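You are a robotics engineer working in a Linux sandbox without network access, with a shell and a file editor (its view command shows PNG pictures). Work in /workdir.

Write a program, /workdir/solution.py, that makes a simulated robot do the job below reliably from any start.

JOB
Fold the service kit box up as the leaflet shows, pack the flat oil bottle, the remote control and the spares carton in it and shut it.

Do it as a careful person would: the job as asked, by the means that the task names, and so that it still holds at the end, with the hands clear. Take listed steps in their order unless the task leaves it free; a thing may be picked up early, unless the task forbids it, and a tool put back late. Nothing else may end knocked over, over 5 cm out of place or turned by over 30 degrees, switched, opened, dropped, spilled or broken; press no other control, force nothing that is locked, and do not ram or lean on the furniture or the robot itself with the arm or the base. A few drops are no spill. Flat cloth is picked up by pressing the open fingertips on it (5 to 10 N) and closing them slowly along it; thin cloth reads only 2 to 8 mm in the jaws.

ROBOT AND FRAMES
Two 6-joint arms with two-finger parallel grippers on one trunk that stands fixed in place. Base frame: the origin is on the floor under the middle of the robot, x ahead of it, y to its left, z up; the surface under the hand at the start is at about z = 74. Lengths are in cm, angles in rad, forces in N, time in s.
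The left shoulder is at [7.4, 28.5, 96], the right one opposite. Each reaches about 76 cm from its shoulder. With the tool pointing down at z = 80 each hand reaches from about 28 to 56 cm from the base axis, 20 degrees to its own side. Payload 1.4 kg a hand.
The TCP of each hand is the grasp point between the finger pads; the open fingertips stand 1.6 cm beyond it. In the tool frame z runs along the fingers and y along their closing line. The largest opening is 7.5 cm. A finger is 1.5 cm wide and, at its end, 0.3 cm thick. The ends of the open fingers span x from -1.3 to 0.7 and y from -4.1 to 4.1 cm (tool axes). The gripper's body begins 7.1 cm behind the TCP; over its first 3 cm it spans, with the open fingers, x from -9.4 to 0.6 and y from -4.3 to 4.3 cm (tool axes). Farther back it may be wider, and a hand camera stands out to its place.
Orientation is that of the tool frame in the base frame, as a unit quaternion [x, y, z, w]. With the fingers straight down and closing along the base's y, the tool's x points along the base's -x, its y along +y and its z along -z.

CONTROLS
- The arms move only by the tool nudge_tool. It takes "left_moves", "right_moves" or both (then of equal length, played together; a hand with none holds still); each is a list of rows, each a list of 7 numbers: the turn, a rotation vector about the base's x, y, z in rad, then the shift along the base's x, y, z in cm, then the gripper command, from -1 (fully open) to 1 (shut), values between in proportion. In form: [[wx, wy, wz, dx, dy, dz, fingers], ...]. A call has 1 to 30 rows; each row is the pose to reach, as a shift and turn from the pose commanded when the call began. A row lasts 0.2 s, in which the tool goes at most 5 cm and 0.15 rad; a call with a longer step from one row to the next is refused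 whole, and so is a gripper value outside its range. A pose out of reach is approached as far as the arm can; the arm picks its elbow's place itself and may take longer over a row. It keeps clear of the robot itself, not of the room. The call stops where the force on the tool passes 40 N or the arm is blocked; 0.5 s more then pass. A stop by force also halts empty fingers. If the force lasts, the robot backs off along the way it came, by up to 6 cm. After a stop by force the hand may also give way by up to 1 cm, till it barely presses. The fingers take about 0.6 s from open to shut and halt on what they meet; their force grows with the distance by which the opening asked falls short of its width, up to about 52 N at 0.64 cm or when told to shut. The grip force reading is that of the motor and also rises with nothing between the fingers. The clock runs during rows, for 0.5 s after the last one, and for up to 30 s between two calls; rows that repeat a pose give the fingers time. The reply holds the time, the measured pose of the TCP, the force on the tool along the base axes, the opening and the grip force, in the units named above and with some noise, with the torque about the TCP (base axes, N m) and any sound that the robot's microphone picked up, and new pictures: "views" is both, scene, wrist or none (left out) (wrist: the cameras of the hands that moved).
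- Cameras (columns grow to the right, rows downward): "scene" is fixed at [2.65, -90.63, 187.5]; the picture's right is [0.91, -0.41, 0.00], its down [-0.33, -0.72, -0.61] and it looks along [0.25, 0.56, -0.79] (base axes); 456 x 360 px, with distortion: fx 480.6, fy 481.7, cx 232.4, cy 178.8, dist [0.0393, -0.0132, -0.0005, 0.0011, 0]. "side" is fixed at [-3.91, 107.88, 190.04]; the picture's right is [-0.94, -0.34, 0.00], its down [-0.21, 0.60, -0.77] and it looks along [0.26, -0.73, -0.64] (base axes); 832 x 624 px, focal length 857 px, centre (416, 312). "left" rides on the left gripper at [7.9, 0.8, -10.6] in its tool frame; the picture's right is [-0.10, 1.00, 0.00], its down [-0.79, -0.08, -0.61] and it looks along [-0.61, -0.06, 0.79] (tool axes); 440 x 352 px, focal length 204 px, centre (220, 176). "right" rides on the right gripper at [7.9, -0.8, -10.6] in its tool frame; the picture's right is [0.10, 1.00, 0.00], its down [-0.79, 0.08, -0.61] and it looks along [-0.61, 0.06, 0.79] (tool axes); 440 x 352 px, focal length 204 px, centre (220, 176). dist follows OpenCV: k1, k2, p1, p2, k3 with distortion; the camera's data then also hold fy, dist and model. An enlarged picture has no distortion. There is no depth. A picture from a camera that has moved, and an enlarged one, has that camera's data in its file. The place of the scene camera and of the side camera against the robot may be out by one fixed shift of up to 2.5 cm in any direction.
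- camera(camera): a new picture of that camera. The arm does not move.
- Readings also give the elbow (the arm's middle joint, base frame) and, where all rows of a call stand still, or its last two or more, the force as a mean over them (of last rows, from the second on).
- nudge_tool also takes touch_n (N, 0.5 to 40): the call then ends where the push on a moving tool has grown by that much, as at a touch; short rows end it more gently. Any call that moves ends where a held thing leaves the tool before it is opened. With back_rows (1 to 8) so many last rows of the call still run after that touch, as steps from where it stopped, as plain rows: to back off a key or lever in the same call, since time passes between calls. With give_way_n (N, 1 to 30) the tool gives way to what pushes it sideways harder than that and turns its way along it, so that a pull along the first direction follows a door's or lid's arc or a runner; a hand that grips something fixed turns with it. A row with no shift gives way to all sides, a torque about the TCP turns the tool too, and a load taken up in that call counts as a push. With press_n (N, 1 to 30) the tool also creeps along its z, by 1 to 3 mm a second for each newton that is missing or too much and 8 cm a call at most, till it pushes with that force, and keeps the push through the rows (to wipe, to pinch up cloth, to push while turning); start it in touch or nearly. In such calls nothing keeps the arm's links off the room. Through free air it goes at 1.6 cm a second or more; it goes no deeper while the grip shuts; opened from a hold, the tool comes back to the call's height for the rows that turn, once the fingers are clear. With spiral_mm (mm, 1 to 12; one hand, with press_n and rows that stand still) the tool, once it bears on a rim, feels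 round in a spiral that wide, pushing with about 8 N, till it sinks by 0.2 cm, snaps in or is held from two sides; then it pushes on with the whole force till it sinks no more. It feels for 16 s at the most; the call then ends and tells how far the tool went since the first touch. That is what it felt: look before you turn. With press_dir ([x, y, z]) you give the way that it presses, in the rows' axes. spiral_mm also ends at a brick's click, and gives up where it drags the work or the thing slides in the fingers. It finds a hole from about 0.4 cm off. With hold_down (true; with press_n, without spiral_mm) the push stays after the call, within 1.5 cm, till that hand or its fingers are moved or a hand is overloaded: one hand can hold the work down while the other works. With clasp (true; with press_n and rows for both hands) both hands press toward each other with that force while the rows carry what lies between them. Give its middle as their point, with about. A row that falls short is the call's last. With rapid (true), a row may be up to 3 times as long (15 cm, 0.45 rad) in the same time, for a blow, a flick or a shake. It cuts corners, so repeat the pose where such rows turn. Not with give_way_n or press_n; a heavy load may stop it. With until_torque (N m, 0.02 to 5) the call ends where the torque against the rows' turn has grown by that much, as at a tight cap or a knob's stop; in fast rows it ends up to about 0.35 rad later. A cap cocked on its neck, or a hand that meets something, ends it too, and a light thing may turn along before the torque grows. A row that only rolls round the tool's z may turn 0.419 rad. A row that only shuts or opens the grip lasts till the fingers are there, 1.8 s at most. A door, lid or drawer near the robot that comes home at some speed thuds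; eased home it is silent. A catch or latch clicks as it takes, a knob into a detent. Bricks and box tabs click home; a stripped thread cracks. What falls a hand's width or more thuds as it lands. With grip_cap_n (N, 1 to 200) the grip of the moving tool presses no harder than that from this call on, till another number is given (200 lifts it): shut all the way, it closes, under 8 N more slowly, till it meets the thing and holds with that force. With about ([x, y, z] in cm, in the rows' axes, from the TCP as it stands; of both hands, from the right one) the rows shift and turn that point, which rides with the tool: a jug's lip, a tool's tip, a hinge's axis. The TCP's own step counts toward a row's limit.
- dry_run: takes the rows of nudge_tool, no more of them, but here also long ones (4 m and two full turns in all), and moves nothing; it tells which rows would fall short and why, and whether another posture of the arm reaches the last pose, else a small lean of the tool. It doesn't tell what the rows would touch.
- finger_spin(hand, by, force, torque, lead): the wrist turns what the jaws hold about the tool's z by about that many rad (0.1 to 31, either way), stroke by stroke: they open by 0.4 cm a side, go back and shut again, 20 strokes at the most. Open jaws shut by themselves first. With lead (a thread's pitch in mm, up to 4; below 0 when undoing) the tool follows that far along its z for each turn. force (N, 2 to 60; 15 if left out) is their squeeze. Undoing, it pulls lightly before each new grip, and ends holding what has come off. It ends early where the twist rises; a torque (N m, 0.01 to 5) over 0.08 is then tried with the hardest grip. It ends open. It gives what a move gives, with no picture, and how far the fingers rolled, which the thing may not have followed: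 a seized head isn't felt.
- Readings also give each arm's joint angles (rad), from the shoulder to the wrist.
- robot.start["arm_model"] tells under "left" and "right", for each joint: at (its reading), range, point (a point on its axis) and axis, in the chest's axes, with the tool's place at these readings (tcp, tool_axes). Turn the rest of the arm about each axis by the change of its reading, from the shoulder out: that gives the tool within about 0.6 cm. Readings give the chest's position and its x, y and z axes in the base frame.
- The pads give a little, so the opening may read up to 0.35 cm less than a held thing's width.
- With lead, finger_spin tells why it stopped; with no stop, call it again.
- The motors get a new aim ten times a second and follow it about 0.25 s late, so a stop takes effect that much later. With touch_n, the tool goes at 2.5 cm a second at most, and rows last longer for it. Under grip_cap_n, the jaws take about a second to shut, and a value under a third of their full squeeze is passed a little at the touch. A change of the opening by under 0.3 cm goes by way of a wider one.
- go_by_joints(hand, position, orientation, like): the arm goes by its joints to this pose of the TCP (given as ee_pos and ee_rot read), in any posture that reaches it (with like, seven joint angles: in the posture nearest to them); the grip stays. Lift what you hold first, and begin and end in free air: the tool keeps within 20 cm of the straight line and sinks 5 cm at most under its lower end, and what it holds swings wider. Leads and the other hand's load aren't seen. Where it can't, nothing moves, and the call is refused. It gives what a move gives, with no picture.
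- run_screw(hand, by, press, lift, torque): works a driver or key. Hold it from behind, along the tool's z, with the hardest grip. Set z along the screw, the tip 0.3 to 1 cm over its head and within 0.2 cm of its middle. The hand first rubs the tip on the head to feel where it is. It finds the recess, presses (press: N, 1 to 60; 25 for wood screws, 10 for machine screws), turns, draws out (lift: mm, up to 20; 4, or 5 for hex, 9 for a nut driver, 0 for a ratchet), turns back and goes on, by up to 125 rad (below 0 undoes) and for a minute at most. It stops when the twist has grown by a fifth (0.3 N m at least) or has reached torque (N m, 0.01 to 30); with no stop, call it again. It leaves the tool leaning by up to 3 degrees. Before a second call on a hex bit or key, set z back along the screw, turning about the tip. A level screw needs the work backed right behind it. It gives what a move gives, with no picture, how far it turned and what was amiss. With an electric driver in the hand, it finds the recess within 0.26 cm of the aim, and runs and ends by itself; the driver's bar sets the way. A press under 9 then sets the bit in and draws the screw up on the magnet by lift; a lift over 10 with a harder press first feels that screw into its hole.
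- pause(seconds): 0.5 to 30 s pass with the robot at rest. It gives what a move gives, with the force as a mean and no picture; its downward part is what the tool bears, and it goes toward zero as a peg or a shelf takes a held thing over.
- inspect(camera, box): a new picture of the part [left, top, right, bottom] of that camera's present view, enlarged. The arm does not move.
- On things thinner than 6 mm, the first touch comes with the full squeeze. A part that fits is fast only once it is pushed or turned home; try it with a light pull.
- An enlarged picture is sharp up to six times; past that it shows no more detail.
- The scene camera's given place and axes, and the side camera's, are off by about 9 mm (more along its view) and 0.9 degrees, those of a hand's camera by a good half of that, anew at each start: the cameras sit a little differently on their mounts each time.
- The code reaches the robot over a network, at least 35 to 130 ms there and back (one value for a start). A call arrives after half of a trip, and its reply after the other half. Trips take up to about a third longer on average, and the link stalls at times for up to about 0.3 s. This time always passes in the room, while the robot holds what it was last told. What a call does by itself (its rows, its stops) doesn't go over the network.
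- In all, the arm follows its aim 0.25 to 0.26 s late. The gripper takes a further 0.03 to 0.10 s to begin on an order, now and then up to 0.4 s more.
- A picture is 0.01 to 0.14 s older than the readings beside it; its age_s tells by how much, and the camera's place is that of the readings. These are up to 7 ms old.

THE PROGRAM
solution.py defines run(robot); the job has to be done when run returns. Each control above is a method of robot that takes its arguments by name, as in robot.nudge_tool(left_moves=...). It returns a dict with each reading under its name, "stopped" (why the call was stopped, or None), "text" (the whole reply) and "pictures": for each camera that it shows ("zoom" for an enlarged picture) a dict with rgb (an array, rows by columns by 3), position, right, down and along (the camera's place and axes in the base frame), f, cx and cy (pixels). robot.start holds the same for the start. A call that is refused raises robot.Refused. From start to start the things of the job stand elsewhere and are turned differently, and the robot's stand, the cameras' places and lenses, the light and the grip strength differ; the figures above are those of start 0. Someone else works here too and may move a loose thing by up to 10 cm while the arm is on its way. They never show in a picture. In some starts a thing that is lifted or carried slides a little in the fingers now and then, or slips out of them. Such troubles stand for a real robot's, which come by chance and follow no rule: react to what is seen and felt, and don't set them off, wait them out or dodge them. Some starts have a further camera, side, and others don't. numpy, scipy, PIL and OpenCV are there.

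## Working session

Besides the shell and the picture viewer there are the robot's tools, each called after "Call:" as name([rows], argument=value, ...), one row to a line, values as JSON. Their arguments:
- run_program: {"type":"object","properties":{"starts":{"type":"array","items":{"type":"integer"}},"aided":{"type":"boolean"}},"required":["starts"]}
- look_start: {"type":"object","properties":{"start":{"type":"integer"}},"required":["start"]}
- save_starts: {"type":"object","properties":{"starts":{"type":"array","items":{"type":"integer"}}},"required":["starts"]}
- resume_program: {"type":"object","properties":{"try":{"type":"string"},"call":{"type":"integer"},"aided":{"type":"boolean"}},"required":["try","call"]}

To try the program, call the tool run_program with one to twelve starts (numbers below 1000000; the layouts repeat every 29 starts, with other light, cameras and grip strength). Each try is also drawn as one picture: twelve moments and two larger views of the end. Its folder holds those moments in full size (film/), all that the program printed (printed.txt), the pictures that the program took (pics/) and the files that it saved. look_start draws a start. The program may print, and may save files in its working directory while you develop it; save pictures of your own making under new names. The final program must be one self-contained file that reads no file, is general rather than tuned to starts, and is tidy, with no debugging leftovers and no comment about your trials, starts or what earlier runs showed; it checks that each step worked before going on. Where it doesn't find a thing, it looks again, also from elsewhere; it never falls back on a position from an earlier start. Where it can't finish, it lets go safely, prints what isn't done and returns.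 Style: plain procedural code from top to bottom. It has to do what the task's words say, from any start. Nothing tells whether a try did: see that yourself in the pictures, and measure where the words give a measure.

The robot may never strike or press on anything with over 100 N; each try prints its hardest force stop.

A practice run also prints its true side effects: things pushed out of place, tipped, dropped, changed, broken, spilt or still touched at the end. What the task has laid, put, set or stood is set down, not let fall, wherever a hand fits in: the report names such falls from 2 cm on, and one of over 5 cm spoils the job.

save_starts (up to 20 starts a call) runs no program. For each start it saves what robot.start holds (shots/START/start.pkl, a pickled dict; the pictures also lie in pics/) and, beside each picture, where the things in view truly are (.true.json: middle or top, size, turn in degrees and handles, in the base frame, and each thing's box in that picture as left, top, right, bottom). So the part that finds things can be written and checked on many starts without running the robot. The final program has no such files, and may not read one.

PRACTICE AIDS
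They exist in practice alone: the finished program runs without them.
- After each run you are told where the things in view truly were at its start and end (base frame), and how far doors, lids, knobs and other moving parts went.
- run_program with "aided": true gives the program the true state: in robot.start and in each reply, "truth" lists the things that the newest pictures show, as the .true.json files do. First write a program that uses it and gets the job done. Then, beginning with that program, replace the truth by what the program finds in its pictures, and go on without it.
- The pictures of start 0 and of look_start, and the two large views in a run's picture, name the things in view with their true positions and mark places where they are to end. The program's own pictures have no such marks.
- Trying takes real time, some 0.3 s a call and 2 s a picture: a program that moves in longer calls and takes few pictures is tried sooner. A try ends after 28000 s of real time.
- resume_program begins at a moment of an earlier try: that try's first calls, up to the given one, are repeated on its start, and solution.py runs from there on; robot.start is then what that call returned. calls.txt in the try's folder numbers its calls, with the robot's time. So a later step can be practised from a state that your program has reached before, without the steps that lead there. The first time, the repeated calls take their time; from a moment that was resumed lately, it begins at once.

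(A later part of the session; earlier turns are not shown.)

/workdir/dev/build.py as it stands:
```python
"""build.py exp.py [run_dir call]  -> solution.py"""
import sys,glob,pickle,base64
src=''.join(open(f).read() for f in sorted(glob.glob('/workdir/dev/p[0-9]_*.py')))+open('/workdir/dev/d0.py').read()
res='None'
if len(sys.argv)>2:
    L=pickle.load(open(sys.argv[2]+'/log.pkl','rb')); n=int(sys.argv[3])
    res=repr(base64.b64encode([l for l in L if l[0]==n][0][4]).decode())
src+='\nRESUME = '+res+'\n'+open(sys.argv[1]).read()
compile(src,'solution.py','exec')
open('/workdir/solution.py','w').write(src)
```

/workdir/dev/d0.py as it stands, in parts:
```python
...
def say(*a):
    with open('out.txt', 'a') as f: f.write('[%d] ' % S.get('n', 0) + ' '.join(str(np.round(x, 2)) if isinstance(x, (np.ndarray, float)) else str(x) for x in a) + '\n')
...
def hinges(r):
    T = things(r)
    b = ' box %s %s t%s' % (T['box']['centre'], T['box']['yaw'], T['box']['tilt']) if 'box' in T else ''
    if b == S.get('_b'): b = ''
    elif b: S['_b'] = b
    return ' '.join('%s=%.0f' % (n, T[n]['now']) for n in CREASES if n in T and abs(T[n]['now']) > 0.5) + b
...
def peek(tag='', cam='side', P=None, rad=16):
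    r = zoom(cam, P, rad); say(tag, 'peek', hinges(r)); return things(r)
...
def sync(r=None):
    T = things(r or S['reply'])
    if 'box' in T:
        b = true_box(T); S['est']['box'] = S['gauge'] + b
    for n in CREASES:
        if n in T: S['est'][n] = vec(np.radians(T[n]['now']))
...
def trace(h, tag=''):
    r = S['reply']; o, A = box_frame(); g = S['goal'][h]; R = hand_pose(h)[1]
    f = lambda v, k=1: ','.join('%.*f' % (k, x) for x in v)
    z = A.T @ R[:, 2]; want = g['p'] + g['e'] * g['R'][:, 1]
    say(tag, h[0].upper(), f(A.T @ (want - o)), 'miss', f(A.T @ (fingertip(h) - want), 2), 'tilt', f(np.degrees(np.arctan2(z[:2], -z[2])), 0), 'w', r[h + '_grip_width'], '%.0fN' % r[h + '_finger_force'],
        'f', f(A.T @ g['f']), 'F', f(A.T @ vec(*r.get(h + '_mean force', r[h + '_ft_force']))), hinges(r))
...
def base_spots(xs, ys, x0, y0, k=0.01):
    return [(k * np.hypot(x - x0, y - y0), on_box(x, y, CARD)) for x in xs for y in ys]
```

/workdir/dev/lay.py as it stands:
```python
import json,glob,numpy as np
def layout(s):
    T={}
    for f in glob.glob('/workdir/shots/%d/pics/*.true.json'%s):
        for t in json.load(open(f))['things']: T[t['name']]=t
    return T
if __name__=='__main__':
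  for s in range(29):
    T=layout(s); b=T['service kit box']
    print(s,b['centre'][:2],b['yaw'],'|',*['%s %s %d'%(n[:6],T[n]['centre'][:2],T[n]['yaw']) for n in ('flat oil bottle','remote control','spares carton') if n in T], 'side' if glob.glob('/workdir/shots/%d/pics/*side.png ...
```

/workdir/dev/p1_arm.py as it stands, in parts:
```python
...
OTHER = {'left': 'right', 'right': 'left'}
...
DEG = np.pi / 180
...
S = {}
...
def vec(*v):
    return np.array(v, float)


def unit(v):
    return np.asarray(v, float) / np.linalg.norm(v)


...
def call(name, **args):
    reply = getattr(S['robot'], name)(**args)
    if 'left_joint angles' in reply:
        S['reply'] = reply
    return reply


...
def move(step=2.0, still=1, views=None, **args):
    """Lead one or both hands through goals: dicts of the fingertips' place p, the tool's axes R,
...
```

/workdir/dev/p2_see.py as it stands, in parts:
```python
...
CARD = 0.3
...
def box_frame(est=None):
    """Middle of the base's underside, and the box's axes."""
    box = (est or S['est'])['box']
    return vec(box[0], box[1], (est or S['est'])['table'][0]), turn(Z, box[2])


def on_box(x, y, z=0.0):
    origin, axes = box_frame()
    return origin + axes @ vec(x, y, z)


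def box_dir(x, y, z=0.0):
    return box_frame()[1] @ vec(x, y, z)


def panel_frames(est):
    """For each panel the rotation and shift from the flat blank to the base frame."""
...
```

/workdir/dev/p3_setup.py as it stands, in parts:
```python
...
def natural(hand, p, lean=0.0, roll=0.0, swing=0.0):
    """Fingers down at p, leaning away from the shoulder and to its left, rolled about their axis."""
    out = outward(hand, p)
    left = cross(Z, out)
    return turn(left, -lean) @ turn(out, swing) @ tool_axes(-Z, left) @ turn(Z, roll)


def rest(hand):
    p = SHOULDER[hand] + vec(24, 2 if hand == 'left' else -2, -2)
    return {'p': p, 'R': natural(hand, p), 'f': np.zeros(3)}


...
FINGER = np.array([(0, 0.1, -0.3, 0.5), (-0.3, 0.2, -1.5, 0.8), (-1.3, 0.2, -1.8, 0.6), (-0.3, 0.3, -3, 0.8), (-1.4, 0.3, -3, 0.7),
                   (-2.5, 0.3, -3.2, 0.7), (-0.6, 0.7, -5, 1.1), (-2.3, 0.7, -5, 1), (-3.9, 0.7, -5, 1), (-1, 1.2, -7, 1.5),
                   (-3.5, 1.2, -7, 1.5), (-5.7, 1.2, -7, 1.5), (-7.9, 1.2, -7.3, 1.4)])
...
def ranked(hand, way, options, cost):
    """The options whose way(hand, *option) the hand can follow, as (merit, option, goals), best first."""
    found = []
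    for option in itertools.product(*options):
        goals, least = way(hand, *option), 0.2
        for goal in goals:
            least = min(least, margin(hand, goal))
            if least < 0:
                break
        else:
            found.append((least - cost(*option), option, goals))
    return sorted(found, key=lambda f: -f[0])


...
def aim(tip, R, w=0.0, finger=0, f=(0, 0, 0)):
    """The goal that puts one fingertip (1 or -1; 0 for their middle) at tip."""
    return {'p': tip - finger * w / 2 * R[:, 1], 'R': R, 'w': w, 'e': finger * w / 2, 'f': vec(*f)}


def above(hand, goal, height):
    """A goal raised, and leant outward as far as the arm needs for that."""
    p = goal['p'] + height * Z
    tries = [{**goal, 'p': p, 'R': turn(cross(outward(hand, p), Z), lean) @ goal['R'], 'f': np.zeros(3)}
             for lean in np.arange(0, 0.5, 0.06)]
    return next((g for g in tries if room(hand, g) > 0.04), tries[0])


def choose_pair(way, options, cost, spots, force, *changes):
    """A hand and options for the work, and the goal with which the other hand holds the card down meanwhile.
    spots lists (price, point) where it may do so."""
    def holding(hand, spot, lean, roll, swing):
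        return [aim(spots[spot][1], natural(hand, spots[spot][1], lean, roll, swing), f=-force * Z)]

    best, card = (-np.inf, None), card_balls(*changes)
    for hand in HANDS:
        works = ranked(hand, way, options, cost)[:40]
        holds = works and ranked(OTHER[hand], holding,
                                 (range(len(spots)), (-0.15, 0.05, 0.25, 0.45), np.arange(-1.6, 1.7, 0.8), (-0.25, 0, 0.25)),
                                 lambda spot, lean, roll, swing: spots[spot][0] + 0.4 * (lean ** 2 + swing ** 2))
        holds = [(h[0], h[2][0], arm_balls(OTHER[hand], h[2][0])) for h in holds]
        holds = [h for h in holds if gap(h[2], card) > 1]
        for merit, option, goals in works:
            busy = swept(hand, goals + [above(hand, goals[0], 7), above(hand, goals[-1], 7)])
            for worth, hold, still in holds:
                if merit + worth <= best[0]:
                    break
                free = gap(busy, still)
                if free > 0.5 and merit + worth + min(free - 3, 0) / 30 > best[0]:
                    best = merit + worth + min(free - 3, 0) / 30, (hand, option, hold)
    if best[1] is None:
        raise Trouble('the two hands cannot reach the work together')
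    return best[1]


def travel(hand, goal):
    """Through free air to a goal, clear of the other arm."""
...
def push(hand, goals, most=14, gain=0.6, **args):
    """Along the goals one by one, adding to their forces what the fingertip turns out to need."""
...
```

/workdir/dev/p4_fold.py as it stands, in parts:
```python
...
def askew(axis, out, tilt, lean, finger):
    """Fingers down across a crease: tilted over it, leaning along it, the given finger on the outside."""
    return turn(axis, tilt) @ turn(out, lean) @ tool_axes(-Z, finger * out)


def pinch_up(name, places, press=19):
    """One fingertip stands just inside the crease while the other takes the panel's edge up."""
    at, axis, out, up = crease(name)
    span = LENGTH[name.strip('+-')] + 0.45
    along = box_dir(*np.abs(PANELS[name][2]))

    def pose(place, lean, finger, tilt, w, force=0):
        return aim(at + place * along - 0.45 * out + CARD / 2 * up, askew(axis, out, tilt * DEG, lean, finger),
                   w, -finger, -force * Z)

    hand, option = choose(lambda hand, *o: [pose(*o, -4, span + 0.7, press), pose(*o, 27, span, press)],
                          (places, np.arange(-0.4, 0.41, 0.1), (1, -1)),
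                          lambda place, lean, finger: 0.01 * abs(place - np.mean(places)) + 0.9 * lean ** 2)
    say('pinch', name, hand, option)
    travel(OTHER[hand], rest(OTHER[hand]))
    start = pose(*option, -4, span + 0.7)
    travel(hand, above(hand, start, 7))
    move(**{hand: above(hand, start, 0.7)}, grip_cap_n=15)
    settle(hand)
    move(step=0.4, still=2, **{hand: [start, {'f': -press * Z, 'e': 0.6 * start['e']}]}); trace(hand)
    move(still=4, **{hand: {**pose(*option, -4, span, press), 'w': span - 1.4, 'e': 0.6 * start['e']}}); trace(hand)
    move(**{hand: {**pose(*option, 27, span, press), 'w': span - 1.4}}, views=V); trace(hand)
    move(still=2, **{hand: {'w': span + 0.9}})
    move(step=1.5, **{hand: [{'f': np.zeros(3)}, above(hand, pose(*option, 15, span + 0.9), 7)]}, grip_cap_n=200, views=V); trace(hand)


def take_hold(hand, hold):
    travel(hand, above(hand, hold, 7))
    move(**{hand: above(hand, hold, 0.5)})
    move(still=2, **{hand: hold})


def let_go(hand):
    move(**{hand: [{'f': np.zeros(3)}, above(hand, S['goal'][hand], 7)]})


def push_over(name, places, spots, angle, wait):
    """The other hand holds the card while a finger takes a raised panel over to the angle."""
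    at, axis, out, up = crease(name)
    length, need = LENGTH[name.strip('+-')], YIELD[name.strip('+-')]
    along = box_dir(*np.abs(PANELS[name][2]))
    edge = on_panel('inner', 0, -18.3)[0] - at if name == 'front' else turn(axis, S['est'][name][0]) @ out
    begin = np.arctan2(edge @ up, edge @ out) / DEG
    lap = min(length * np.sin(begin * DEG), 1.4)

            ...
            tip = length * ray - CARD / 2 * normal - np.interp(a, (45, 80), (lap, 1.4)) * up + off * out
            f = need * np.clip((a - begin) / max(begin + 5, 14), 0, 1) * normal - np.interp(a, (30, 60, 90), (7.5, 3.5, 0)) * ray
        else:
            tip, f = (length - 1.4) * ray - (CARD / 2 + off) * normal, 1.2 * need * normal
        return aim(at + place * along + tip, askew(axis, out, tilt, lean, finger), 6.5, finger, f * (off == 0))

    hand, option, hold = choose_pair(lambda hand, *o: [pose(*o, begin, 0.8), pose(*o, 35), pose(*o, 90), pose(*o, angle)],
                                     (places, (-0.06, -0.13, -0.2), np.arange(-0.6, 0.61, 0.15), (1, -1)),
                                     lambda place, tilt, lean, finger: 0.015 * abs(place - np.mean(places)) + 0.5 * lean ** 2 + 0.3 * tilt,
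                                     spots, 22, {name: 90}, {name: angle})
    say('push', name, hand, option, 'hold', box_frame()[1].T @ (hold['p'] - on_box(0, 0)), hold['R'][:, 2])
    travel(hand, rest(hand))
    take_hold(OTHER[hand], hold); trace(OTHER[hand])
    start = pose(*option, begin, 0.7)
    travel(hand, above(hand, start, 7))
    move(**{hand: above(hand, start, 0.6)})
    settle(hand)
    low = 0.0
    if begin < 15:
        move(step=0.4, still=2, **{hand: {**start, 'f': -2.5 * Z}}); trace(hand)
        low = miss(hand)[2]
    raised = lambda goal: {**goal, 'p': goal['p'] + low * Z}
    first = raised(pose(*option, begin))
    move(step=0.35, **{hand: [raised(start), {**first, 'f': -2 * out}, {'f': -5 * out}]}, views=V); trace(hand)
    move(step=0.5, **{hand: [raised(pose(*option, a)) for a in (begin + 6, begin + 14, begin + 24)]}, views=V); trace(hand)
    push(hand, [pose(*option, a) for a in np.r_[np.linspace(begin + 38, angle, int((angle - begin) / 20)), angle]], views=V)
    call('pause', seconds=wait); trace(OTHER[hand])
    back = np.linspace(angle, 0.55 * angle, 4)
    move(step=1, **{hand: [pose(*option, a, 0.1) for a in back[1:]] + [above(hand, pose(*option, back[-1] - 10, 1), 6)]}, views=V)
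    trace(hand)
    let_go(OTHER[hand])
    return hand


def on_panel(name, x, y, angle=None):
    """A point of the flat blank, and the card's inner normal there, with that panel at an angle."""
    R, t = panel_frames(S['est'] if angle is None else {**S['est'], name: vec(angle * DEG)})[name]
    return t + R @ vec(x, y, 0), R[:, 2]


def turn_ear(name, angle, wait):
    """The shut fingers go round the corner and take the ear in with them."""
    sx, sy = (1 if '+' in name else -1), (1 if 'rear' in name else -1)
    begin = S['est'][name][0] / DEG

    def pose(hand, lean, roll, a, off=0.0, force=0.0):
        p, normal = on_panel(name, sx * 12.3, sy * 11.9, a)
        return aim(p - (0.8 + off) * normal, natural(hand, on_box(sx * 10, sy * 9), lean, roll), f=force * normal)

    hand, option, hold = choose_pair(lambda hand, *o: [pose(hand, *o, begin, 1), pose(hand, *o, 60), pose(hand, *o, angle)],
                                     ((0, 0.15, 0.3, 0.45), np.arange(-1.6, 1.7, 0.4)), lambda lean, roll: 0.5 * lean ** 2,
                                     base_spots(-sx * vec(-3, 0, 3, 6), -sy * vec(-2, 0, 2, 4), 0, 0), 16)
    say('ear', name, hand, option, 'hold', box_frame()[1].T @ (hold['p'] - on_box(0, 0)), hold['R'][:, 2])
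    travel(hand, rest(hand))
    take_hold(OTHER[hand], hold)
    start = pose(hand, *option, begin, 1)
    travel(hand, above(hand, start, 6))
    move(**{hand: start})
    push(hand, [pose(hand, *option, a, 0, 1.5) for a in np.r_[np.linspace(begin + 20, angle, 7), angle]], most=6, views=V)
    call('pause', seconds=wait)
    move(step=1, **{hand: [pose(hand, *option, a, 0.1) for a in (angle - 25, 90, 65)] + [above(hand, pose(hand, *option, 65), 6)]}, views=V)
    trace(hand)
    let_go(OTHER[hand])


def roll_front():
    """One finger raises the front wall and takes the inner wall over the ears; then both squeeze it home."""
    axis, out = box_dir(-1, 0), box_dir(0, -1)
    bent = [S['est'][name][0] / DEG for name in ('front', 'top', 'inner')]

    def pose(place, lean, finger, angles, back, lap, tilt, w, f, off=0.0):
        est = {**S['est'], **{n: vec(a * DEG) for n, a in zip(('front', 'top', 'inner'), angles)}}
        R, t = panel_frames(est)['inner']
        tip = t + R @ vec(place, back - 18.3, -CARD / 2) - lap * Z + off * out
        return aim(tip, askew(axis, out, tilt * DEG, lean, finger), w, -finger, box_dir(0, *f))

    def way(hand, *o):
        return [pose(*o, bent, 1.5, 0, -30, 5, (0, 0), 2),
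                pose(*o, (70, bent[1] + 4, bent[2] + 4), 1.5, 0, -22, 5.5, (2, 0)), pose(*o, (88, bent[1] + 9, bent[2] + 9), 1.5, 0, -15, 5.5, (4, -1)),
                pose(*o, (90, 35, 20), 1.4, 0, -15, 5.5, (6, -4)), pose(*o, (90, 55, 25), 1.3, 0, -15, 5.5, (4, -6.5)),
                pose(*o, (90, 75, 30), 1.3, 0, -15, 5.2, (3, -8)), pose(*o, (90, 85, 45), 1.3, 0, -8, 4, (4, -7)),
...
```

View /workdir/tmp/a.png

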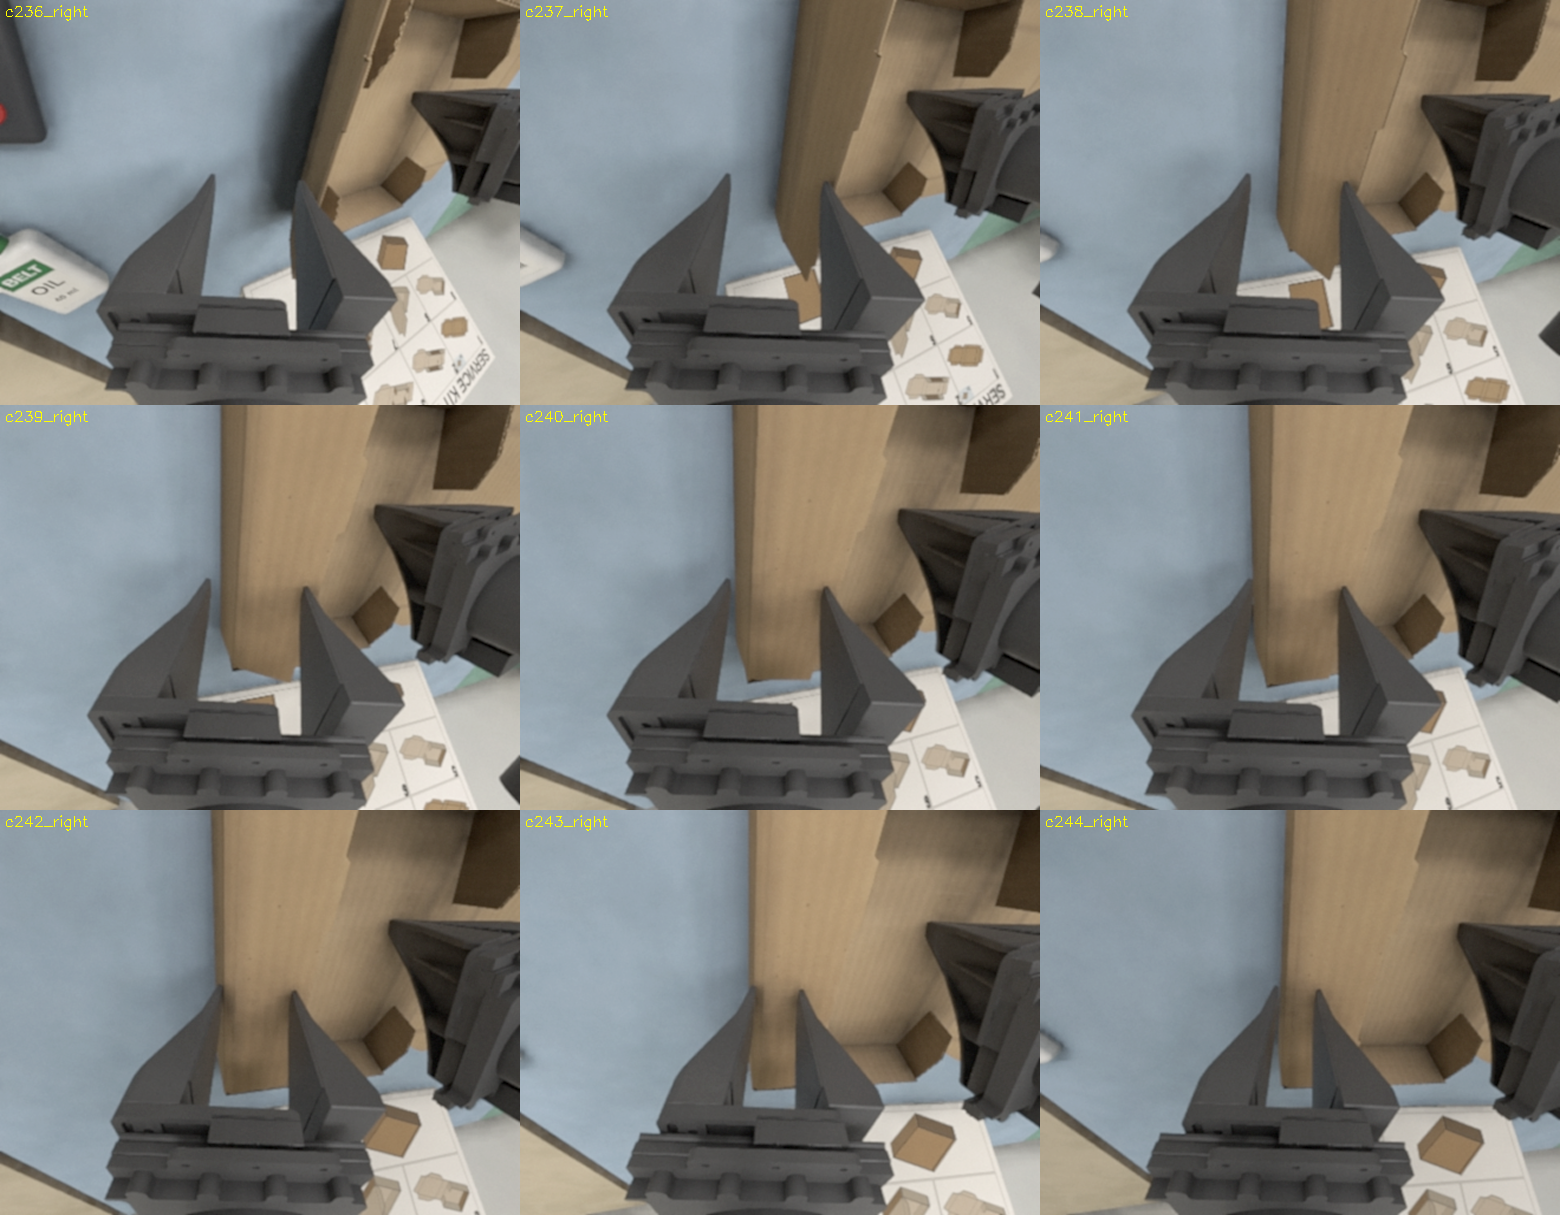

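```bash
cd /workdir && tail -n +1 dev/e1[789].py dev/e20.py; grep -h -E "side.=1[0-9][0-9]|push|ear " runs/02[456]*/out.txt | cut -c1-200 | head -40; cat runs/029*/out.txt | cut -c1-170 | head -50
```

```text
==> dev/e17.py <==
def soft(name, places, spots, angle, wait):
    at, axis, out, up = crease(name)
    length = LENGTH[name.strip('+-')]
    along = box_dir(*np.abs(PANELS[name][2]))
    def pose(place, tilt, lean, finger, a, off=0.0, lap=0.0, C=0, T=0, down=0):
        M = turn(axis, a * DEG); ray, normal = M @ out, M @ up
        tip = length * ray - CARD / 2 * normal - lap * up + off * out if a < 90 else (length - lap) * ray - (CARD / 2 + off) * normal
        return aim(at + place * along + tip, askew(axis, out, tilt, lean, finger), 6.5, finger, -C * ray + T * normal - down * Z)
    hand, option, hold = choose_pair(lambda hand, *o: [pose(*o, 0, 0.8), pose(*o, 90, 0, 1.4, 0, 6), pose(*o, angle, 0, 1.4, 0, 8)],
                                     (places, (-0.08, -0.2), np.arange(-0.45, 0.46, 0.15), (1, -1)),
                                     lambda place, tilt, lean, finger: 0.005 * abs(place - np.mean(places)) + 0.6 * lean ** 2 + .2 * abs(tilt),
                                     spots, 22)
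    say('soft', name, hand, option, 'hold', box_frame()[1].T @ (hold['p'] - on_box(0, 0)), hold['R'][:, 2])
    move(step=4.5, **{hand: by_joints(hand, rest(hand))})
    take_hold(OTHER[hand], hold); trace(OTHER[hand])
    P = lambda *a, **k: pose(*option, *a, **k)
    travel(hand, above(hand, P(0, .5), 7))
    move(**{hand: above(hand, P(0, .5), .8)}); settle(hand); trace(hand)
    for rep, C in enumerate((10, 8)):
        move(step=.4, still=2, **{hand: P(0, .5, down=2)}); trace(hand)
        move(step=.4, still=2, **{hand: P(0, 0, C=C, down=1), OTHER[hand]: {'f': hold['f'] + 4 * out}}, views=V); trace(hand); trace(OTHER[hand])
        for a, T in ((6, 2.5), (14, 4.7), (24, 4.7), (34, 4.7)):
            move(step=.4, **{hand: P(a, C=C, T=T)}, views=V); trace(hand)
        move(step=.5, **{hand: [P(25, C=3, T=3), P(15, .8, .3), P(15, .8, .8)], OTHER[hand]: hold}, views=V); trace(hand); trace(OTHER[hand])
        break
    push(hand, [P(a, 0, lap, C=4.7 / np.tan(a * DEG) * k, T=4.7 * k) for a, lap, k in ((18, 1., .1), (32, 1., .8), (48, 1., 1), (64, 1.2, .9), (80, 1.4, .8))], views=V)
    push(hand, [P(a, 0, 1.4, T=5) for a in (100, 120, 138, angle, angle)], views=V)
    call('pause', seconds=wait); trace(OTHER[hand])
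    move(step=1, **{hand: [P(a, .1, 1.4) for a in (angle - 20, 110, 90)] + [P(80, 1, 1.4), above(hand, P(80, 1, 1.4), 7)]}, views=V)
    trace(hand)
    let_go(OTHER[hand])
def main(robot):
    S['est']['table'] = S['est']['table'] + .42
    for h in HANDS: S['goal'][h]['w'] = max(S['goal'][h]['w'], 0)
    soft('side+', (-5,-2.5,0,2.5,5), base_spots(-np.array([0,2,4,5.5]),(-6,-3,0,3,6),0,0),150,12)
    sync(call('camera',camera='side')); say(hinges(S['reply']))

==> dev/e18.py <==
def main(robot):
    S['est']['table'] = S['est']['table'] + .35
    name='side+'; s=1
    pinch_up(name,(-5,-2.5,0,2.5,5))
    S['est'][name]=vec(.2); sync()
    push_over(name,(-3,-1.5,0,1.5,3),base_spots(-s*np.array([0,2,4,5.5]),(-3,0,3),0,0),150,12)
    S['est'][name]=vec(1.5); sync(call('camera',camera='side')); say(hinges(S['reply']))
    for name in ('ear+','ear-','rear+','rear-'):
        turn_ear(name,135,3)
        sync()
    sync(call('camera',camera='side')); say(hinges(S['reply']))

==> dev/e19.py <==
def main(robot):
    start_estimates(robot.start); start_arms(robot)
    move(step=4.5, left=by_joints('left', rest('left')), right=by_joints('right', rest('right')))
    rng = np.random.default_rng(0); out = []
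    for k in range(12):
        while True:
            c = vec(rng.uniform(32, 44), rng.uniform(-8, 8), 80)
            H = aim(c, natural('left', c, rng.uniform(-.1, .4), rng.uniform(-1.7, 1.7), rng.uniform(-.3, .3)), 0 if k % 2 else 7.5)
            if room('left', H) > .05: break
        move(step=4.5, left=by_joints('left', H)); settle('left'); n = 0
        while n < 16:
            a = rng.uniform(-1.9, 1.9); d = vec(np.sin(a), -np.cos(a), 0); h = 'right'
            R = natural(h, c, rng.uniform(-.2, .4), rng.uniform(-1.7, 1.7), rng.uniform(-.3, .3)); z = rng.uniform(-4, 8) * Z
            G = [aim(c + z + d * k, R, 7.5) for k in np.linspace(26, 1, 26)]
            G = [g for g in G if room(h, g) > .02 and margin(h, g) > -.05]
            gaps = [gap(arm_balls('left', H), arm_balls(h, g)) for g in G]
            if not G or gaps[0] < 4 or min(gaps) > -2: continue
            rows = {h + '_moves': [[*rotvec(g['R'] @ S['cmd'][h][1].T).tolist(), *(g['p'] - TIP * g['R'][:, 2] - S['cmd'][h][0]).tolist(), -1] for g in G]}
            try: t = robot.dry_run(**rows)['text']
            except robot.Refused as e: t = 'REFUSED ' + str(e)
            out.append((H, G, t)); n += 1
    pickle.dump(out, open('dry.pkl', 'wb'))
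    for H, G, t in out[:6]: say(t)

==> dev/e20.py <==
def main(robot):
    S["est"]["side+"]=vec(79*DEG)
    for name in ('ear+','ear-','rear+','rear-'):
        turn_ear(name,135,3)
        sync()
    sync(call('camera',camera='side')); say(hinges(S['reply']))
[27] push side- left (5, -0.2, np.float64(0.20000000000000007), -1) hold [ 4.  -3.   0.3] [-0.07  0.24 -0.97]
[42]  L -10.3,5.0,3.6 miss 1.37,0.36,0.69 tilt 14,-12 w 6.58 2N f 5.3,-1.2,3.0 F -4.7,2.6,0.1 side-=109
[43]  L -9.4,5.0,3.5 miss 1.36,-0.72,0.58 tilt 14,-14 w 6.56 1N f 4.2,-2.0,-0.0 F -4.6,1.6,1.0 side-=122
[44]  L -8.5,5.0,3.2 miss 1.19,-0.81,0.38 tilt 14,-14 w 6.56 1N f 2.6,-1.6,-2.0 F -3.4,0.9,4.2 side-=134
[45]  L -7.8,5.0,2.6 miss 0.57,-0.93,0.83 tilt 13,-14 w 6.56 0N f 0.6,-1.1,-3.1 F -3.1,0.3,6.7 side-=136 ear-=-4 rear-=-4
[46]  L -7.2,5.0,1.9 miss -0.11,-0.90,0.99 tilt 12,-14 w 6.54 0N f -0.7,-0.7,-5.7 F -1.8,0.9,11.4 side-=141 ear-=-14 rear-=-14
[47]  L -7.2,5.0,1.9 miss 0.02,-0.99,0.90 tilt 12,-14 w 6.54 0N f 0.2,-0.4,-8.3 F -2.7,0.5,14.0 side-=144 ear-=-20 rear-=-20
[48]  R 4.0,-3.0,0.3 miss -0.08,-0.07,0.38 tilt -6,14 w 0.0 45N f 0.0,0.0,-22.0 F -0.1,0.1,26.3 side-=147 ear-=-30 rear-=-30 box [41.3, -7.9, 74.1] -10.0 t0
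[65] push side+ right (-3, -0.05, np.float64(0.4), -1) hold [-5.5  3.   0.3] [ 0.03 -0.04 -1.  ]
[80]  R 10.3,-3.0,3.6 miss -1.26,-0.15,0.48 tilt -5,22 w 6.5 2N f -7.1,0.1,2.8 F 4.8,-0.3,2.6 side+=103 side-=88 ear-=-14 rear-=-14
[81]  R 9.4,-3.0,3.5 miss -1.28,-0.13,-0.09 tilt -6,22 w 6.5 1N f -5.4,0.5,-0.9 F 3.7,-0.4,3.2 side+=120 side-=88 ear-=-14 rear-=-14
[82]  R 8.6,-3.0,3.2 miss -0.66,-0.06,-0.57 tilt -4,23 w 6.5 2N f -3.7,0.6,-3.1 F 3.0,0.7,3.0 side+=133 side-=88 ear-=-14 rear-=-14
[83]  R 7.8,-3.0,2.7 miss 0.04,-0.13,-0.28 tilt -3,23 w 6.5 1N f -2.5,0.4,-3.5 F 3.6,-0.0,2.8 side+=134 side-=88 ear-=-14 rear-=-14
[84]  R 7.3,-3.0,2.0 miss 1.03,0.04,-0.02 tilt -1,23 w 6.5 2N f -1.4,0.3,-3.9 F 3.8,-0.1,3.2 side+=134 side-=88 ear-=-14 rear-=-14
[85]  R 8.1,-3.1,1.8 miss 0.00,0.00,0.00 tilt -1,23 w 6.5 1N f 0.0,0.0,0.0 F 3.0,-0.3,1.9 side+=134 side-=88 ear-=-14 rear-=-14
[86]  L -5.5,3.0,0.3 miss -0.00,-0.29,-0.03 tilt 3,-2 w 0.0 42N f 0.0,0.0,-22.0 F -0.5,-0.1,26.6 side+=134 side-=88 ear-=-14 rear-=-14
[89] ear ear+ right (0, np.float64(-0.40000000000000036)) hold [-3.   2.   0.3] [ 0.03 -0.04 -1.  ]
    push(hand, [pose(hand, *option, a, 0, 1.5) for a in np.r_[np.linspace(begin + 20, angle, 7), angle]], most=6, views=V)
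  File "solution.py", line 683, in push
[88] ear ear+ right (0, np.float64(-0.40000000000000036)) hold [-3.   2.   0.3] [ 0.17 -0.18 -0.97]
[97]  R 9.9,-11.9,2.4 miss -0.62,-0.06,-0.20 tilt -1,-1 w 0.0 45N f -1.4,0.5,0.3 F 2.4,-0.7,-0.3 side+=93 ear+=17 side-=88 ear-=-14 rear-=-14 box [41.2, -8.0, 74.1] -11.0
[98]  R 8.6,-11.5,2.6 miss -0.40,-0.03,-0.06 tilt -0,-0 w 0.0 45N f -0.7,1.0,0.5 F 3.2,0.3,-1.3 side+=92 ear+=34 side-=88 ear-=-14 rear-=-14
[99]  R 7.6,-10.6,2.8 miss 0.20,-0.50,-0.14 tilt 1,-1 w 0.0 46N f -0.0,1.3,0.6 F 4.4,-1.2,-1.4 side+=92 ear+=43 side-=88 ear-=-14 rear-=-14
[100]  R 6.8,-9.5,3.0 miss 0.68,-1.34,-0.18 tilt 1,-2 w 0.0 46N f 0.2,2.0,0.8 F 3.9,-3.9,-1.5 side+=92 ear+=56 side-=88 ear-=-14 rear-=-14
[101]  R 6.5,-8.1,3.1 miss 0.19,0.21,0.46 tilt 1,0 w 0.0 46N f -0.1,3.4,1.3 F -0.2,-4.3,1.0 side+=92 ear+=123 side-=88 ear-=-14 rear-=-14
[102]  R 6.6,-6.8,3.0 miss 0.26,0.76,0.77 tilt 1,1 w 0.0 45N f 0.3,3.1,0.2 F -0.9,-1.9,2.5 side+=92 ear+=147 side-=88 ear-=-14 rear-=-14
[103]  R 7.2,-5.5,2.9 miss 0.12,0.21,0.72 tilt 1,0 w 0.0 45N f 0.7,2.1,-1.5 F -2.7,-3.4,4.0 side+=94 ear+=162 side-=88 ear-=-14 rear-=-14
[104]  R 7.2,-5.5,2.9 miss 0.22,0.21,0.82 tilt 2,0 w 0.0 45N f 0.7,1.9,-2.9 F -0.9,-2.5,3.6 side+=95 ear+=163 side-=88 ear-=-14 rear-=-14
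[106]  R 7.3,-10.3,8.9 miss -0.39,-0.34,0.02 tilt -0,-1 w 0.0 45N f 0.0,0.0,0.0 F 0.7,0.3,-1.3 side+=80 ear+=95 side-=88 ear-=-14 rear-=-14
[107] ear ear- right (0, np.float64(1.5999999999999992)) hold [3.  2.  0.3] [ 0.01 -0.34 -0.94]
[114]  R -10.6,-12.0,2.3 miss 0.39,0.09,0.01 tilt 1,0 w 0.0 46N f 1.5,0.2,0.1 F -2.3,0.3,0.4 side+=80 ear+=95 side-=90 ear-=16 rear-=-14
[115]  R -9.1,-11.8,2.3 miss -0.05,0.05,0.08 tilt 0,0 w 0.0 46N f 1.0,0.7,0.0 F -2.3,-0.1,-0.5 side+=80 ear+=95 side-=94 ear-=24 rear-=-14
[116]  R -7.7,-11.1,2.4 miss -0.87,-0.34,0.06 tilt -1,-0 w 0.0 46N f 0.8,1.2,-0.4 F -3.1,-0.8,0.9 side+=80 ear+=95 side-=94 ear-=32 rear-=-14
[117]  R -6.7,-9.9,2.5 miss -1.81,-1.30,0.01 tilt -3,-2 w 0.0 45N f 0.8,1.7,-1.1 F -2.8,-4.9,1.9 side+=80 ear+=95 side-=93 ear-=34 rear-=-14
[118]  R -6.1,-8.5,2.5 miss -1.11,-0.67,-0.10 tilt -2,-1 w 0.0 46N f 1.3,3.1,-2.4 F -1.8,-4.8,1.3 side+=80 ear+=95 side-=92 ear-=82 rear-=-14
[119]  R -6.2,-6.9,2.5 miss 0.51,0.81,0.03 tilt 1,2 w 0.0 45N f 1.5,3.5,-2.7 F -1.4,-1.1,0.1 side+=80 ear+=95 side-=91 ear-=120 rear-=-14
[120]  R -6.8,-5.5,2.4 miss 0.61,0.68,0.09 tilt 1,2 w 0.0 45N f 0.8,2.3,-2.1 F -1.1,-1.0,-1.1 side+=80 ear+=95 side-=90 ear-=136 rear-=-14
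[121]  R -6.8,-5.5,2.4 miss 0.55,0.75,0.14 tilt 1,2 w 0.0 45N f 0.5,1.7,-1.8 F 0.2,-1.1,-0.7 side+=80 ear+=95 side-=87 ear-=136 rear-=-14
[123]  R -6.9,-10.3,8.4 miss -0.45,-0.24,0.13 tilt -0,-0 w 0.0 45N f 0.0,0.0,0.0 F -0.7,-1.6,-1.1 side+=80 ear+=95 side-=83 ear-=78 rear-=-14
[124] ear rear+ left (0.3, np.float64(-1.6)) hold [-6.  -4.   0.3] [ 0.2   0.14 -0.97]
[132]  L 9.9,11.9,2.4 miss -0.18,-0.15,-0.59 tilt 16,-7 w 0.0 42N f -1.4,-0.5,0.3 F 3.5,1.3,0.1 side+=92 ear+=95 rear+=17 side-=63 ear-=78 box [41.1, -7.8, 74.1] -10.0 t0
[133]  L 8.6,11.5,2.6 miss -0.12,-0.27,-0.68 tilt 16,-7 w 0.0 41N f -1.6,-0.5,1.3 F 3.9,0.3,-1.0 side+=92 ear+=95 rear+=38 side-=63 ear-=78
[134]  L 7.5,10.6,2.8 miss 0.04,-0.02,-0.13 tilt 16,-7 w 0.0 42N f -1.8,-0.1,2.7 F 2.1,0.5,-1.6 side+=90 ear+=95 rear+=53 side-=63 ear-=78
[135]  L 6.8,9.5,3.0 miss 0.37,0.08,0.16 tilt 17,-7 w 0.0 41N f -1.6,-0.1,3.0 F 2.9,-0.2,-1.7 side+=86 ear+=95 rear+=74 side-=63 ear-=78
[136]  L 6.5,8.1,3.0 miss 0.43,-0.07,0.39 tilt 17,-8 w 0.0 41N f -1.3,-0.2,2.9 F -0.1,1.4,-0.4 side+=82 ear+=95 rear+=105 side-=63 ear-=78
[137]  L 6.6,6.8,3.0 miss 0.38,-0.19,0.57 tilt 17,-8 w 0.0 41N f -1.0,-0.2,2.4 F -2.1,2.1,0.5 side+=78 ear+=95 rear+=125 side-=63 ear-=78 rear-=-9
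[138]  L 7.1,5.5,2.9 miss 0.31,-0.10,0.31 tilt 17,-7 w 0.0 41N f -0.5,0.0,1.7 F -2.2,1.5,1.3 side+=76 ear+=95 rear+=140 side-=63 ear-=78 rear-=-9
[139]  L 7.1,5.5,2.9 miss 0.37,-0.13,0.34 tilt 17,-7 w 0.0 41N f -0.7,0.0,1.4 F -0.7,0.6,0.4 side+=76 ear+=95 rear+=140 side-=63 ear-=78 rear-=-9
[141]  L 7.2,10.3,8.9 miss 0.29,0.10,-0.52 tilt 16,-7 w 0.0 41N f 0.0,0.0,0.0 F 0.1,0.2,-0.1 side+=75 ear+=95 rear+=81 side-=63 ear-=78 rear-=-9
[142] ear rear- left (0, np.float64(-1.6)) hold [ 3.  -2.   0.3] [-0.07  0.24 -0.97]
[149]  L -11.2,12.0,2.1 miss 0.55,-0.17,-0.02 tilt 1,-1 w 0.0 41N f 1.4,-0.2,0.5 F -2.0,0.5,0.2 side+=75 ear+=95 rear+=81 side-=87 ear-=78 rear-=16
[150]  L -9.7,11.8,2.6 miss 0.46,-0.18,-0.19 tilt 1,-1 w 0.0 41N f 0.8,-0.5,0.9 F -3.3,0.5,-0.1 side+=75 ear+=95 rear+=81 side-=89 ear-=78 rear-=28
[151]  L -8.4,11.1,3.0 miss -0.19,0.12,-0.31 tilt -0,-0 w 0.0 41N f 0.1,-0.7,1.7 F -2.3,1.8,-0.6 side+=75 ear+=95 rear+=81 side-=91 ear-=78 rear-=37
[152]  L -7.5,9.9,3.4 miss -0.11,-0.08,-0.11 tilt -0,-0 w 0.0 41N f -0.3,-0.9,2.3 F -1.5,2.1,-0.8 side+=75 ear+=95 rear+=81 side-=89 ear-=78 rear-=65
[153]  L -7.0,8.5,3.5 miss -0.35,0.17,-0.10 tilt -0,-0 w 0.0 41N f -0.8,-0.8,2.5 F -1.6,2.0,-0.8 side+=75 ear+=95 rear+=81 side-=87 ear-=78 rear-=87
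[154]  L -7.0,6.9,3.5 miss -0.41,0.01,0.03 tilt -0,-0 w 0.0 41N f -1.1,-0.7,2.4 F -1.7,2.0,0.8 side+=75 ear+=95 rear+=81 side-=86 ear-=78 rear-=115
[155]  L -7.6,5.5,3.3 miss -0.14,0.02,0.06 tilt -0,-0 w 0.0 41N f -1.2,-0.4,2.0 F -0.5,1.9,0.0 side+=75 ear+=95 rear+=81 side-=79 ear-=78 rear-=132
[156]  L -7.6,5.5,3.3 miss -0.07,-0.03,-0.03 tilt -0,-0 w 0.0 41N f -1.0,-0.5,1.8 F -0.9,1.7,-0.4 side+=75 ear+=95 rear+=81 side-=79 ear-=78 rear-=132
[158]  L -7.7,10.3,9.3 miss 0.30,0.17,-0.43 tilt 1,-0 w 0.0 41N f 0.0,0.0,0.0 F -0.0,-0.6,-0.2 side+=75 ear+=95 rear+=81 side-=79 ear-=78 rear-=76
[160] side+=75 ear+=95 rear+=81 side-=79 ear-=78 rear-=76
```

```bash
cd /workdir && python3 - <<'EOF'
s=open('dev/p4_fold.py').read()
a=s.index('def turn_ear'); 
s=s[:a]+'''def turn_ear(name, angle, wait):
    """The shut fingers go round the corner and take the ear in with them."""
    sx, sy = (1 if '+' in name else -1), (1 if 'rear' in name else -1)
    begin = S['est'][name][0] / DEG
    last = on_panel(name, 0, 0, angle)[1]

    def pose(hand, lean, roll, a, off=0.0, force=0.0):
        p, normal = on_panel(name, sx * 13.0, sy * 11.6, a)
        R = natural(hand, on_box(sx * 10, sy * 9), lean, roll)
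        lead = max((FINGER[:6, :3] @ R.T @ normal + FINGER[:6, 3]) - np.maximum(FINGER[:6, :3] @ R[2] - 1.8, 0))
        return aim(p - (CARD / 2 + lead + off) * normal, R, f=force * normal)

    def cost(hand, lean, roll):
        return 0.5 * lean ** 2 + 0.2 * max(0, -natural(hand, on_box(sx * 10, sy * 9), lean, roll)[:, 0] @ last + 0.2)

    hand, option, hold = choose_pair(lambda hand, *o: [pose(hand, *o, begin, 1), pose(hand, *o, 60), pose(hand, *o, angle)],
                                     ((0, 0.15, 0.3, 0.45), np.arange(-1.8, 1.9, 0.3)), cost,
                                     base_spots(-sx * vec(-3, 0, 3, 6), -sy * vec(-2, 0, 2, 4), 0, 0), 16)
    say('ear', name, hand, option, 'hold', box_frame()[1].T @ (hold['p'] - on_box(0, 0)), hold['R'][:, 2])
    travel(hand, rest(hand))
    take_hold(OTHER[hand], hold)
    start = pose(hand, *option, begin, 1)
    travel(hand, above(hand, start, 6))
    move(**{hand: start})
    push(hand, [pose(hand, *option, a, 0, 1.5) for a in np.r_[np.linspace(begin + 20, angle, 7), angle]], most=6, views=V)
    call('pause', seconds=wait)
    move(step=1, **{hand: [pose(hand, *option, a, 0.1) for a in (angle - 25, 90, 65)] + [above(hand, pose(hand, *option, 65), 6)]}, views=V)
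    trace(hand)
    let_go(OTHER[hand])


def roll_front():
    """One finger raises the front wall and takes the inner wall over the ears; then both squeeze it home."""
    axis, out = box_dir(-1, 0), box_dir(0, -1)
    bent = [S['est'][name][0] / DEG for name in ('front', 'top', 'inner')]

    def pose(place, lean, finger, angles, tilt, f, off=0.0):
        est = {**S['est'], **{n: vec(a * DEG) for n, a in zip(('front', 'top', 'inner'), angles)}}
        R, t = panel_frames(est)['inner']
        tip = t + R @ vec(place, -17.1, -CARD / 2) + off * out
        w = (on_box(0, -8.3) - tip) @ out / np.cos(tilt * DEG) if sum(angles) > 160 else 5.2
        return aim(tip, askew(axis, out, tilt * DEG, lean, finger), w, -finger, box_dir(0, *f))

    def way(hand, *o):
        return [pose(*o, bent, -30, (0, 0), 2), pose(*o, (70, bent[1] + 4, bent[2] + 4), -22, (2, 0)),
                pose(*o, (86, bent[1] + 9, bent[2] + 9), -15, (3.5, -1)), pose(*o, (88, 35, 18), -15, (4, -4.5)),
                pose(*o, (89, 58, 20), -15, (3, -7)), pose(*o, (90, 78, 25), -15, (3, -8)), pose(*o, (90, 88, 40), -12, (4, -8)),
                pose(*o, (90, 90, 60), -6, (4, -6)), pose(*o, (90, 90, 78), -2, (4, -4)), pose(*o, (90, 90, 90), 0, (4, -3))]

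    hand, option, hold = choose_pair(lambda *o: way(*o)[::3], ((-1.5, 0, 1.5), np.arange(-0.45, 0.46, 0.15), (1, -1)),
                                     lambda hand, place, lean, finger: 0.01 * abs(place) + 0.5 * lean ** 2,
                                     base_spots((-3, 0, 3), (1, 3, 5, 7), 0, 0), 22)
    say('roll', hand, option, 'hold', box_frame()[1].T @ (hold['p'] - on_box(0, 0)), hold['R'][:, 2])
    goals = way(hand, *option)
    travel(hand, rest(hand))
    take_hold(OTHER[hand], hold); trace(OTHER[hand])
    travel(hand, above(hand, goals[0], 4))
    move(**{hand: goals[0]}, views=V); trace(hand)
    push(hand, goals[1:], views=V)
    move(still=4, **{hand: {'w': 0}}, views=V); trace(hand)
    peek()
    move(still=2, **{hand: [{'w': 3, 'f': np.zeros(3)}]}, views=V); trace(hand)
    move(**{hand: above(hand, S['goal'][hand], 8)}, views=V); trace(hand)
    let_go(OTHER[hand])
'''
s=s.replace("lambda place, lean, finger: 0.01 * abs(place - np","lambda hand, place, lean, finger: 0.01 * abs(place - np")
s=s.replace("lambda place, tilt, lean, finger: 0.015","lambda hand, place, tilt, lean, finger: 0.015")
s=s.replace("def push_over(name, places, spots, angle, wait):","def push_over(name, places, spots, angle, wait, forces=()):")
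s=s.replace("""    push(hand, [pose(*option, a) for a in np.r_[np.linspace(begin + 38, angle, int((angle - begin) / 20)), angle]], views=V)
""","""    upto = min(angle, 136) if forces else angle
    push(hand, [pose(*option, a) for a in np.r_[np.linspace(min(begin + 38, upto), upto, int((upto - begin) / 20)), upto]], views=V)
    for k, force in enumerate(forces):
        goal = pose(*option, min(angle, 140 + 4 * k))
        move(step=0.5, still=3, **{hand: {**goal, 'f': force * unit(goal['f'])}}, views=V); trace(hand)
""")
open('dev/p4_fold.py','w').write(s)
s=open('dev/p3_setup.py').read()
s=s.replace("least - cost(*option)","least - cost(hand, *option)").replace("lambda spot, lean, roll, swing: spots","lambda hand, spot, lean, roll, swing: spots")
open('dev/p3_setup.py','w').write(s)
EOF
cat > dev/e23.py <<'EOF'
def main(robot):
    sync(call('camera',camera='side')); say(hinges(S['reply']))
    push_over('side+',(-3,-1.5,0,1.5,3),base_spots(-np.array([0,2,4,5.5]),(-3,0,3),0,0),152,12,(8,11,14,17,20))
    sync(call('camera',camera='side')); say(hinges(S['reply']))
    call('pause',seconds=30)
    sync(call('camera',camera='side')); say(hinges(S['reply']))
    for name in ('ear+','ear-','rear+','rear-'):
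        turn_ear(name,135,3)
        sync()
    sync(call('camera',camera='side')); say(hinges(S['reply']))
EOF
python3 dev/build.py dev/e23.py runs/026_start7 88 && python3 dev/mock.py 7 runs/026_start7 88; sed -n 85,92p runs/026_start7/calls.txt | cut -c1-150; grep -n "^" runs/029_start7/calls.txt | sed -n 85,92p | cut -c1-150; head -3 runs/029*/printed.txt
```

```text
[89] side+=79 side-=88 ear-=-14 rear-=-14 box [41.2, -8.0, 74.1] -11.0 t0
[89] push side+ right (-3, -0.2, np.float64(0.4500000000000003), -1) hold [-4.   3.   0.3] [-0.14 -0.21 -0.97]
[110] 
[112] 
[112] ear ear+ right (0, np.float64(1.8000000000000005)) hold [0.  0.  0.3] [ 0.17 -0.18 -0.97]
[130] ear ear- right (0, np.float64(1.8000000000000005)) hold [0.  2.  0.3] [-0.   -0.34 -0.94]
[147] ear rear+ left (0.3, np.float64(-1.8)) hold [-6.  -0.   0.3] [ 0.19  0.15 -0.97]
[164] ear rear- left (0.15, np.float64(-1.8)) hold [0.  0.  0.3] [-0.09  0.23 -0.97]
[182] 
 cpu 6.7 sim 237 calls 84
85 190.0 s nudge_tool
86 202.6 s pause
87 206.4 s nudge_tool
88 209.2 s nudge_tool
89 209.3 s camera
90 214.0 s nudge_tool
91 220.7 s nudge_tool
92 221.5 s nudge_tool
85:85 190.0 s nudge_tool
86:86 202.6 s pause
87:87 206.4 s nudge_tool
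88:88 209.2 s nudge_tool
89:89 214.0 s nudge_tool
90:90 215.2 s nudge_tool
91:91 221.9 s nudge_tool
92:92 222.6 s nudge_tool
```

Call:
resume_program(try="026_start7", call=88, aided=true)

```text
start 7: the program ran to its end; ended at 355 s after 57 calls; force stops 0; side effects: none; picture: runs/032_start7/film.png
truly, at the start (base frame, cm): service kit box middle [41.3, -7.9, 74.1], turned -10.0 degrees; flat oil bottle middle [42.3, -39.9, 75.0], turned 101.0 degrees; service kit box inside top [41.3, -7.7, 74.3], turned -10.0 degrees; remote control middle [30.0, -34.9, 74.8], turned -107.0 degrees; spares carton middle [30.3, 27.5, 75.0], turned -177.0 degrees; service kit box left back ear middle [30.9, 4.7, 74.1], turned to 0.0 degrees (shut 90.0, open 0.0); service kit box inner wall middle [38.4, -23.6, 74.1], turned to -0.0 degrees (shut 90.0, open 0.0); service kit box wall top middle [38.9, -21.0, 74.1], turned to -0.0 degrees (shut 90.0, open 0.0); service kit box front wall middle [39.4, -18.3, 74.1], turned to -0.0 degrees (shut 90.0, open 0.0); service kit box left side middle [28.9, -5.6, 74.1], turned to 0.0 degrees (shut 90.0, open 0.0); service kit box left front ear middle [27.0, -16.2, 74.1], turned to -0.0 degrees (shut 90.0, open 0.0); service kit box left lid wing middle [33.7, 14.8, 74.1], turned to 0.0 degrees (shut 90.0, open 0.0); service kit box back wall middle [43.2, 2.5, 74.1], turned to -0.0 degrees (shut 90.0, open 0.0); service kit box right front ear middle [51.7, -20.7, 74.1], turned to -0.0 degrees (shut 90.0, open 0.0); service kit box lid middle [45.0, 12.4, 74.1], turned to 0.0 degrees (shut 90.0, open 0.0); service kit box right side middle [53.7, -10.1, 74.1], turned to 0.0 degrees (shut 90.0, open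 0.0)
truly, at the end (base frame, cm): service kit box middle [41.0, -7.6, 74.1], turned -10.0 degrees; flat oil bottle middle [42.3, -39.9, 75.0], turned 101.0 degrees; service kit box inside top [41.1, -7.4, 74.3], turned -10.0 degrees; remote control middle [30.0, -34.9, 74.8], turned -107.0 degrees; spares carton middle [30.3, 27.5, 75.0], turned -177.0 degrees; service kit box right front ear middle [48.9, -19.9, 76.5], turned to 2.9 degrees (shut 90.0, open 0.0); service kit box left side middle [31.0, -5.7, 76.6], turned to 87.5 degrees (shut 90.0, open 0.0); service kit box right side middle [50.9, -9.3, 76.6], turned to 93.6 degrees (shut 90.0, open 0.0); service kit box front wall middle [39.2, -18.0, 74.2], turned to 0.2 degrees (shut 90.0, open 0.0); service kit box back wall middle [42.9, 2.9, 74.2], turned to 0.1 degrees (shut 90.0, open 0.0); service kit box wall top middle [38.7, -20.7, 74.2], turned to 0.2 degrees (shut 90.0, open 0.0); service kit box left back ear middle [32.2, 4.6, 76.5], turned to -13.8 degrees (shut 90.0, open 0.0); service kit box inner wall middle [38.2, -23.3, 74.3], turned to 1.4 degrees (shut 90.0, open 0.0); service kit box left front ear middle [28.4, -16.1, 76.5], turned to -13.9 degrees (shut 90.0, open 0.0); service kit box right back ear middle [54.5, -0.1, 76.7], turned to -44.8 degrees (shut 90.0, open 0.0); service kit box lid middle [44.7, 12.8, 74.2], turned to -0.1 degrees (shut 90.0, open 0.0)
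truly, parts that move: service kit box left back ear turns from 90 (shut) to 0 (open) degrees: 0 at the start, -13.9 to 0 on the way, -13.8 at the end; service kit box inner wall turns from 90 (shut) to 0 (open) degrees: -0 at the start, -0 to 1.8 on the way, 1.4 at the end; service kit box wall top turns from 90 (shut) to 0 (open) degrees: -0 at the start, -0 to 1.4 on the way, 0.2 at the end; service kit box front wall turns from 90 (shut) to 0 (open) degrees: -0 at the start, -4.1 to 0.2 on the way, 0.2 at the end; service kit box left side turns from 90 (shut) to 0 (open) degrees: 0 at the start, 0 to 87.5 on the way, 87.5 at the end; service kit box left front ear turns from 90 (shut) to 0 (open) degrees: -0 at the start, -14 to -0 on the way, -13.9 at the end; service kit box left lid wing turns from 90 (shut) to 0 (open) degrees: 0 at the start, 0 to 0.1 on the way, 0.1 at the end; service kit box back wall turns from 90 (shut) to 0 (open) degrees: -0 at the start, -0 to 1.1 on the way, 0.1 at the end
```

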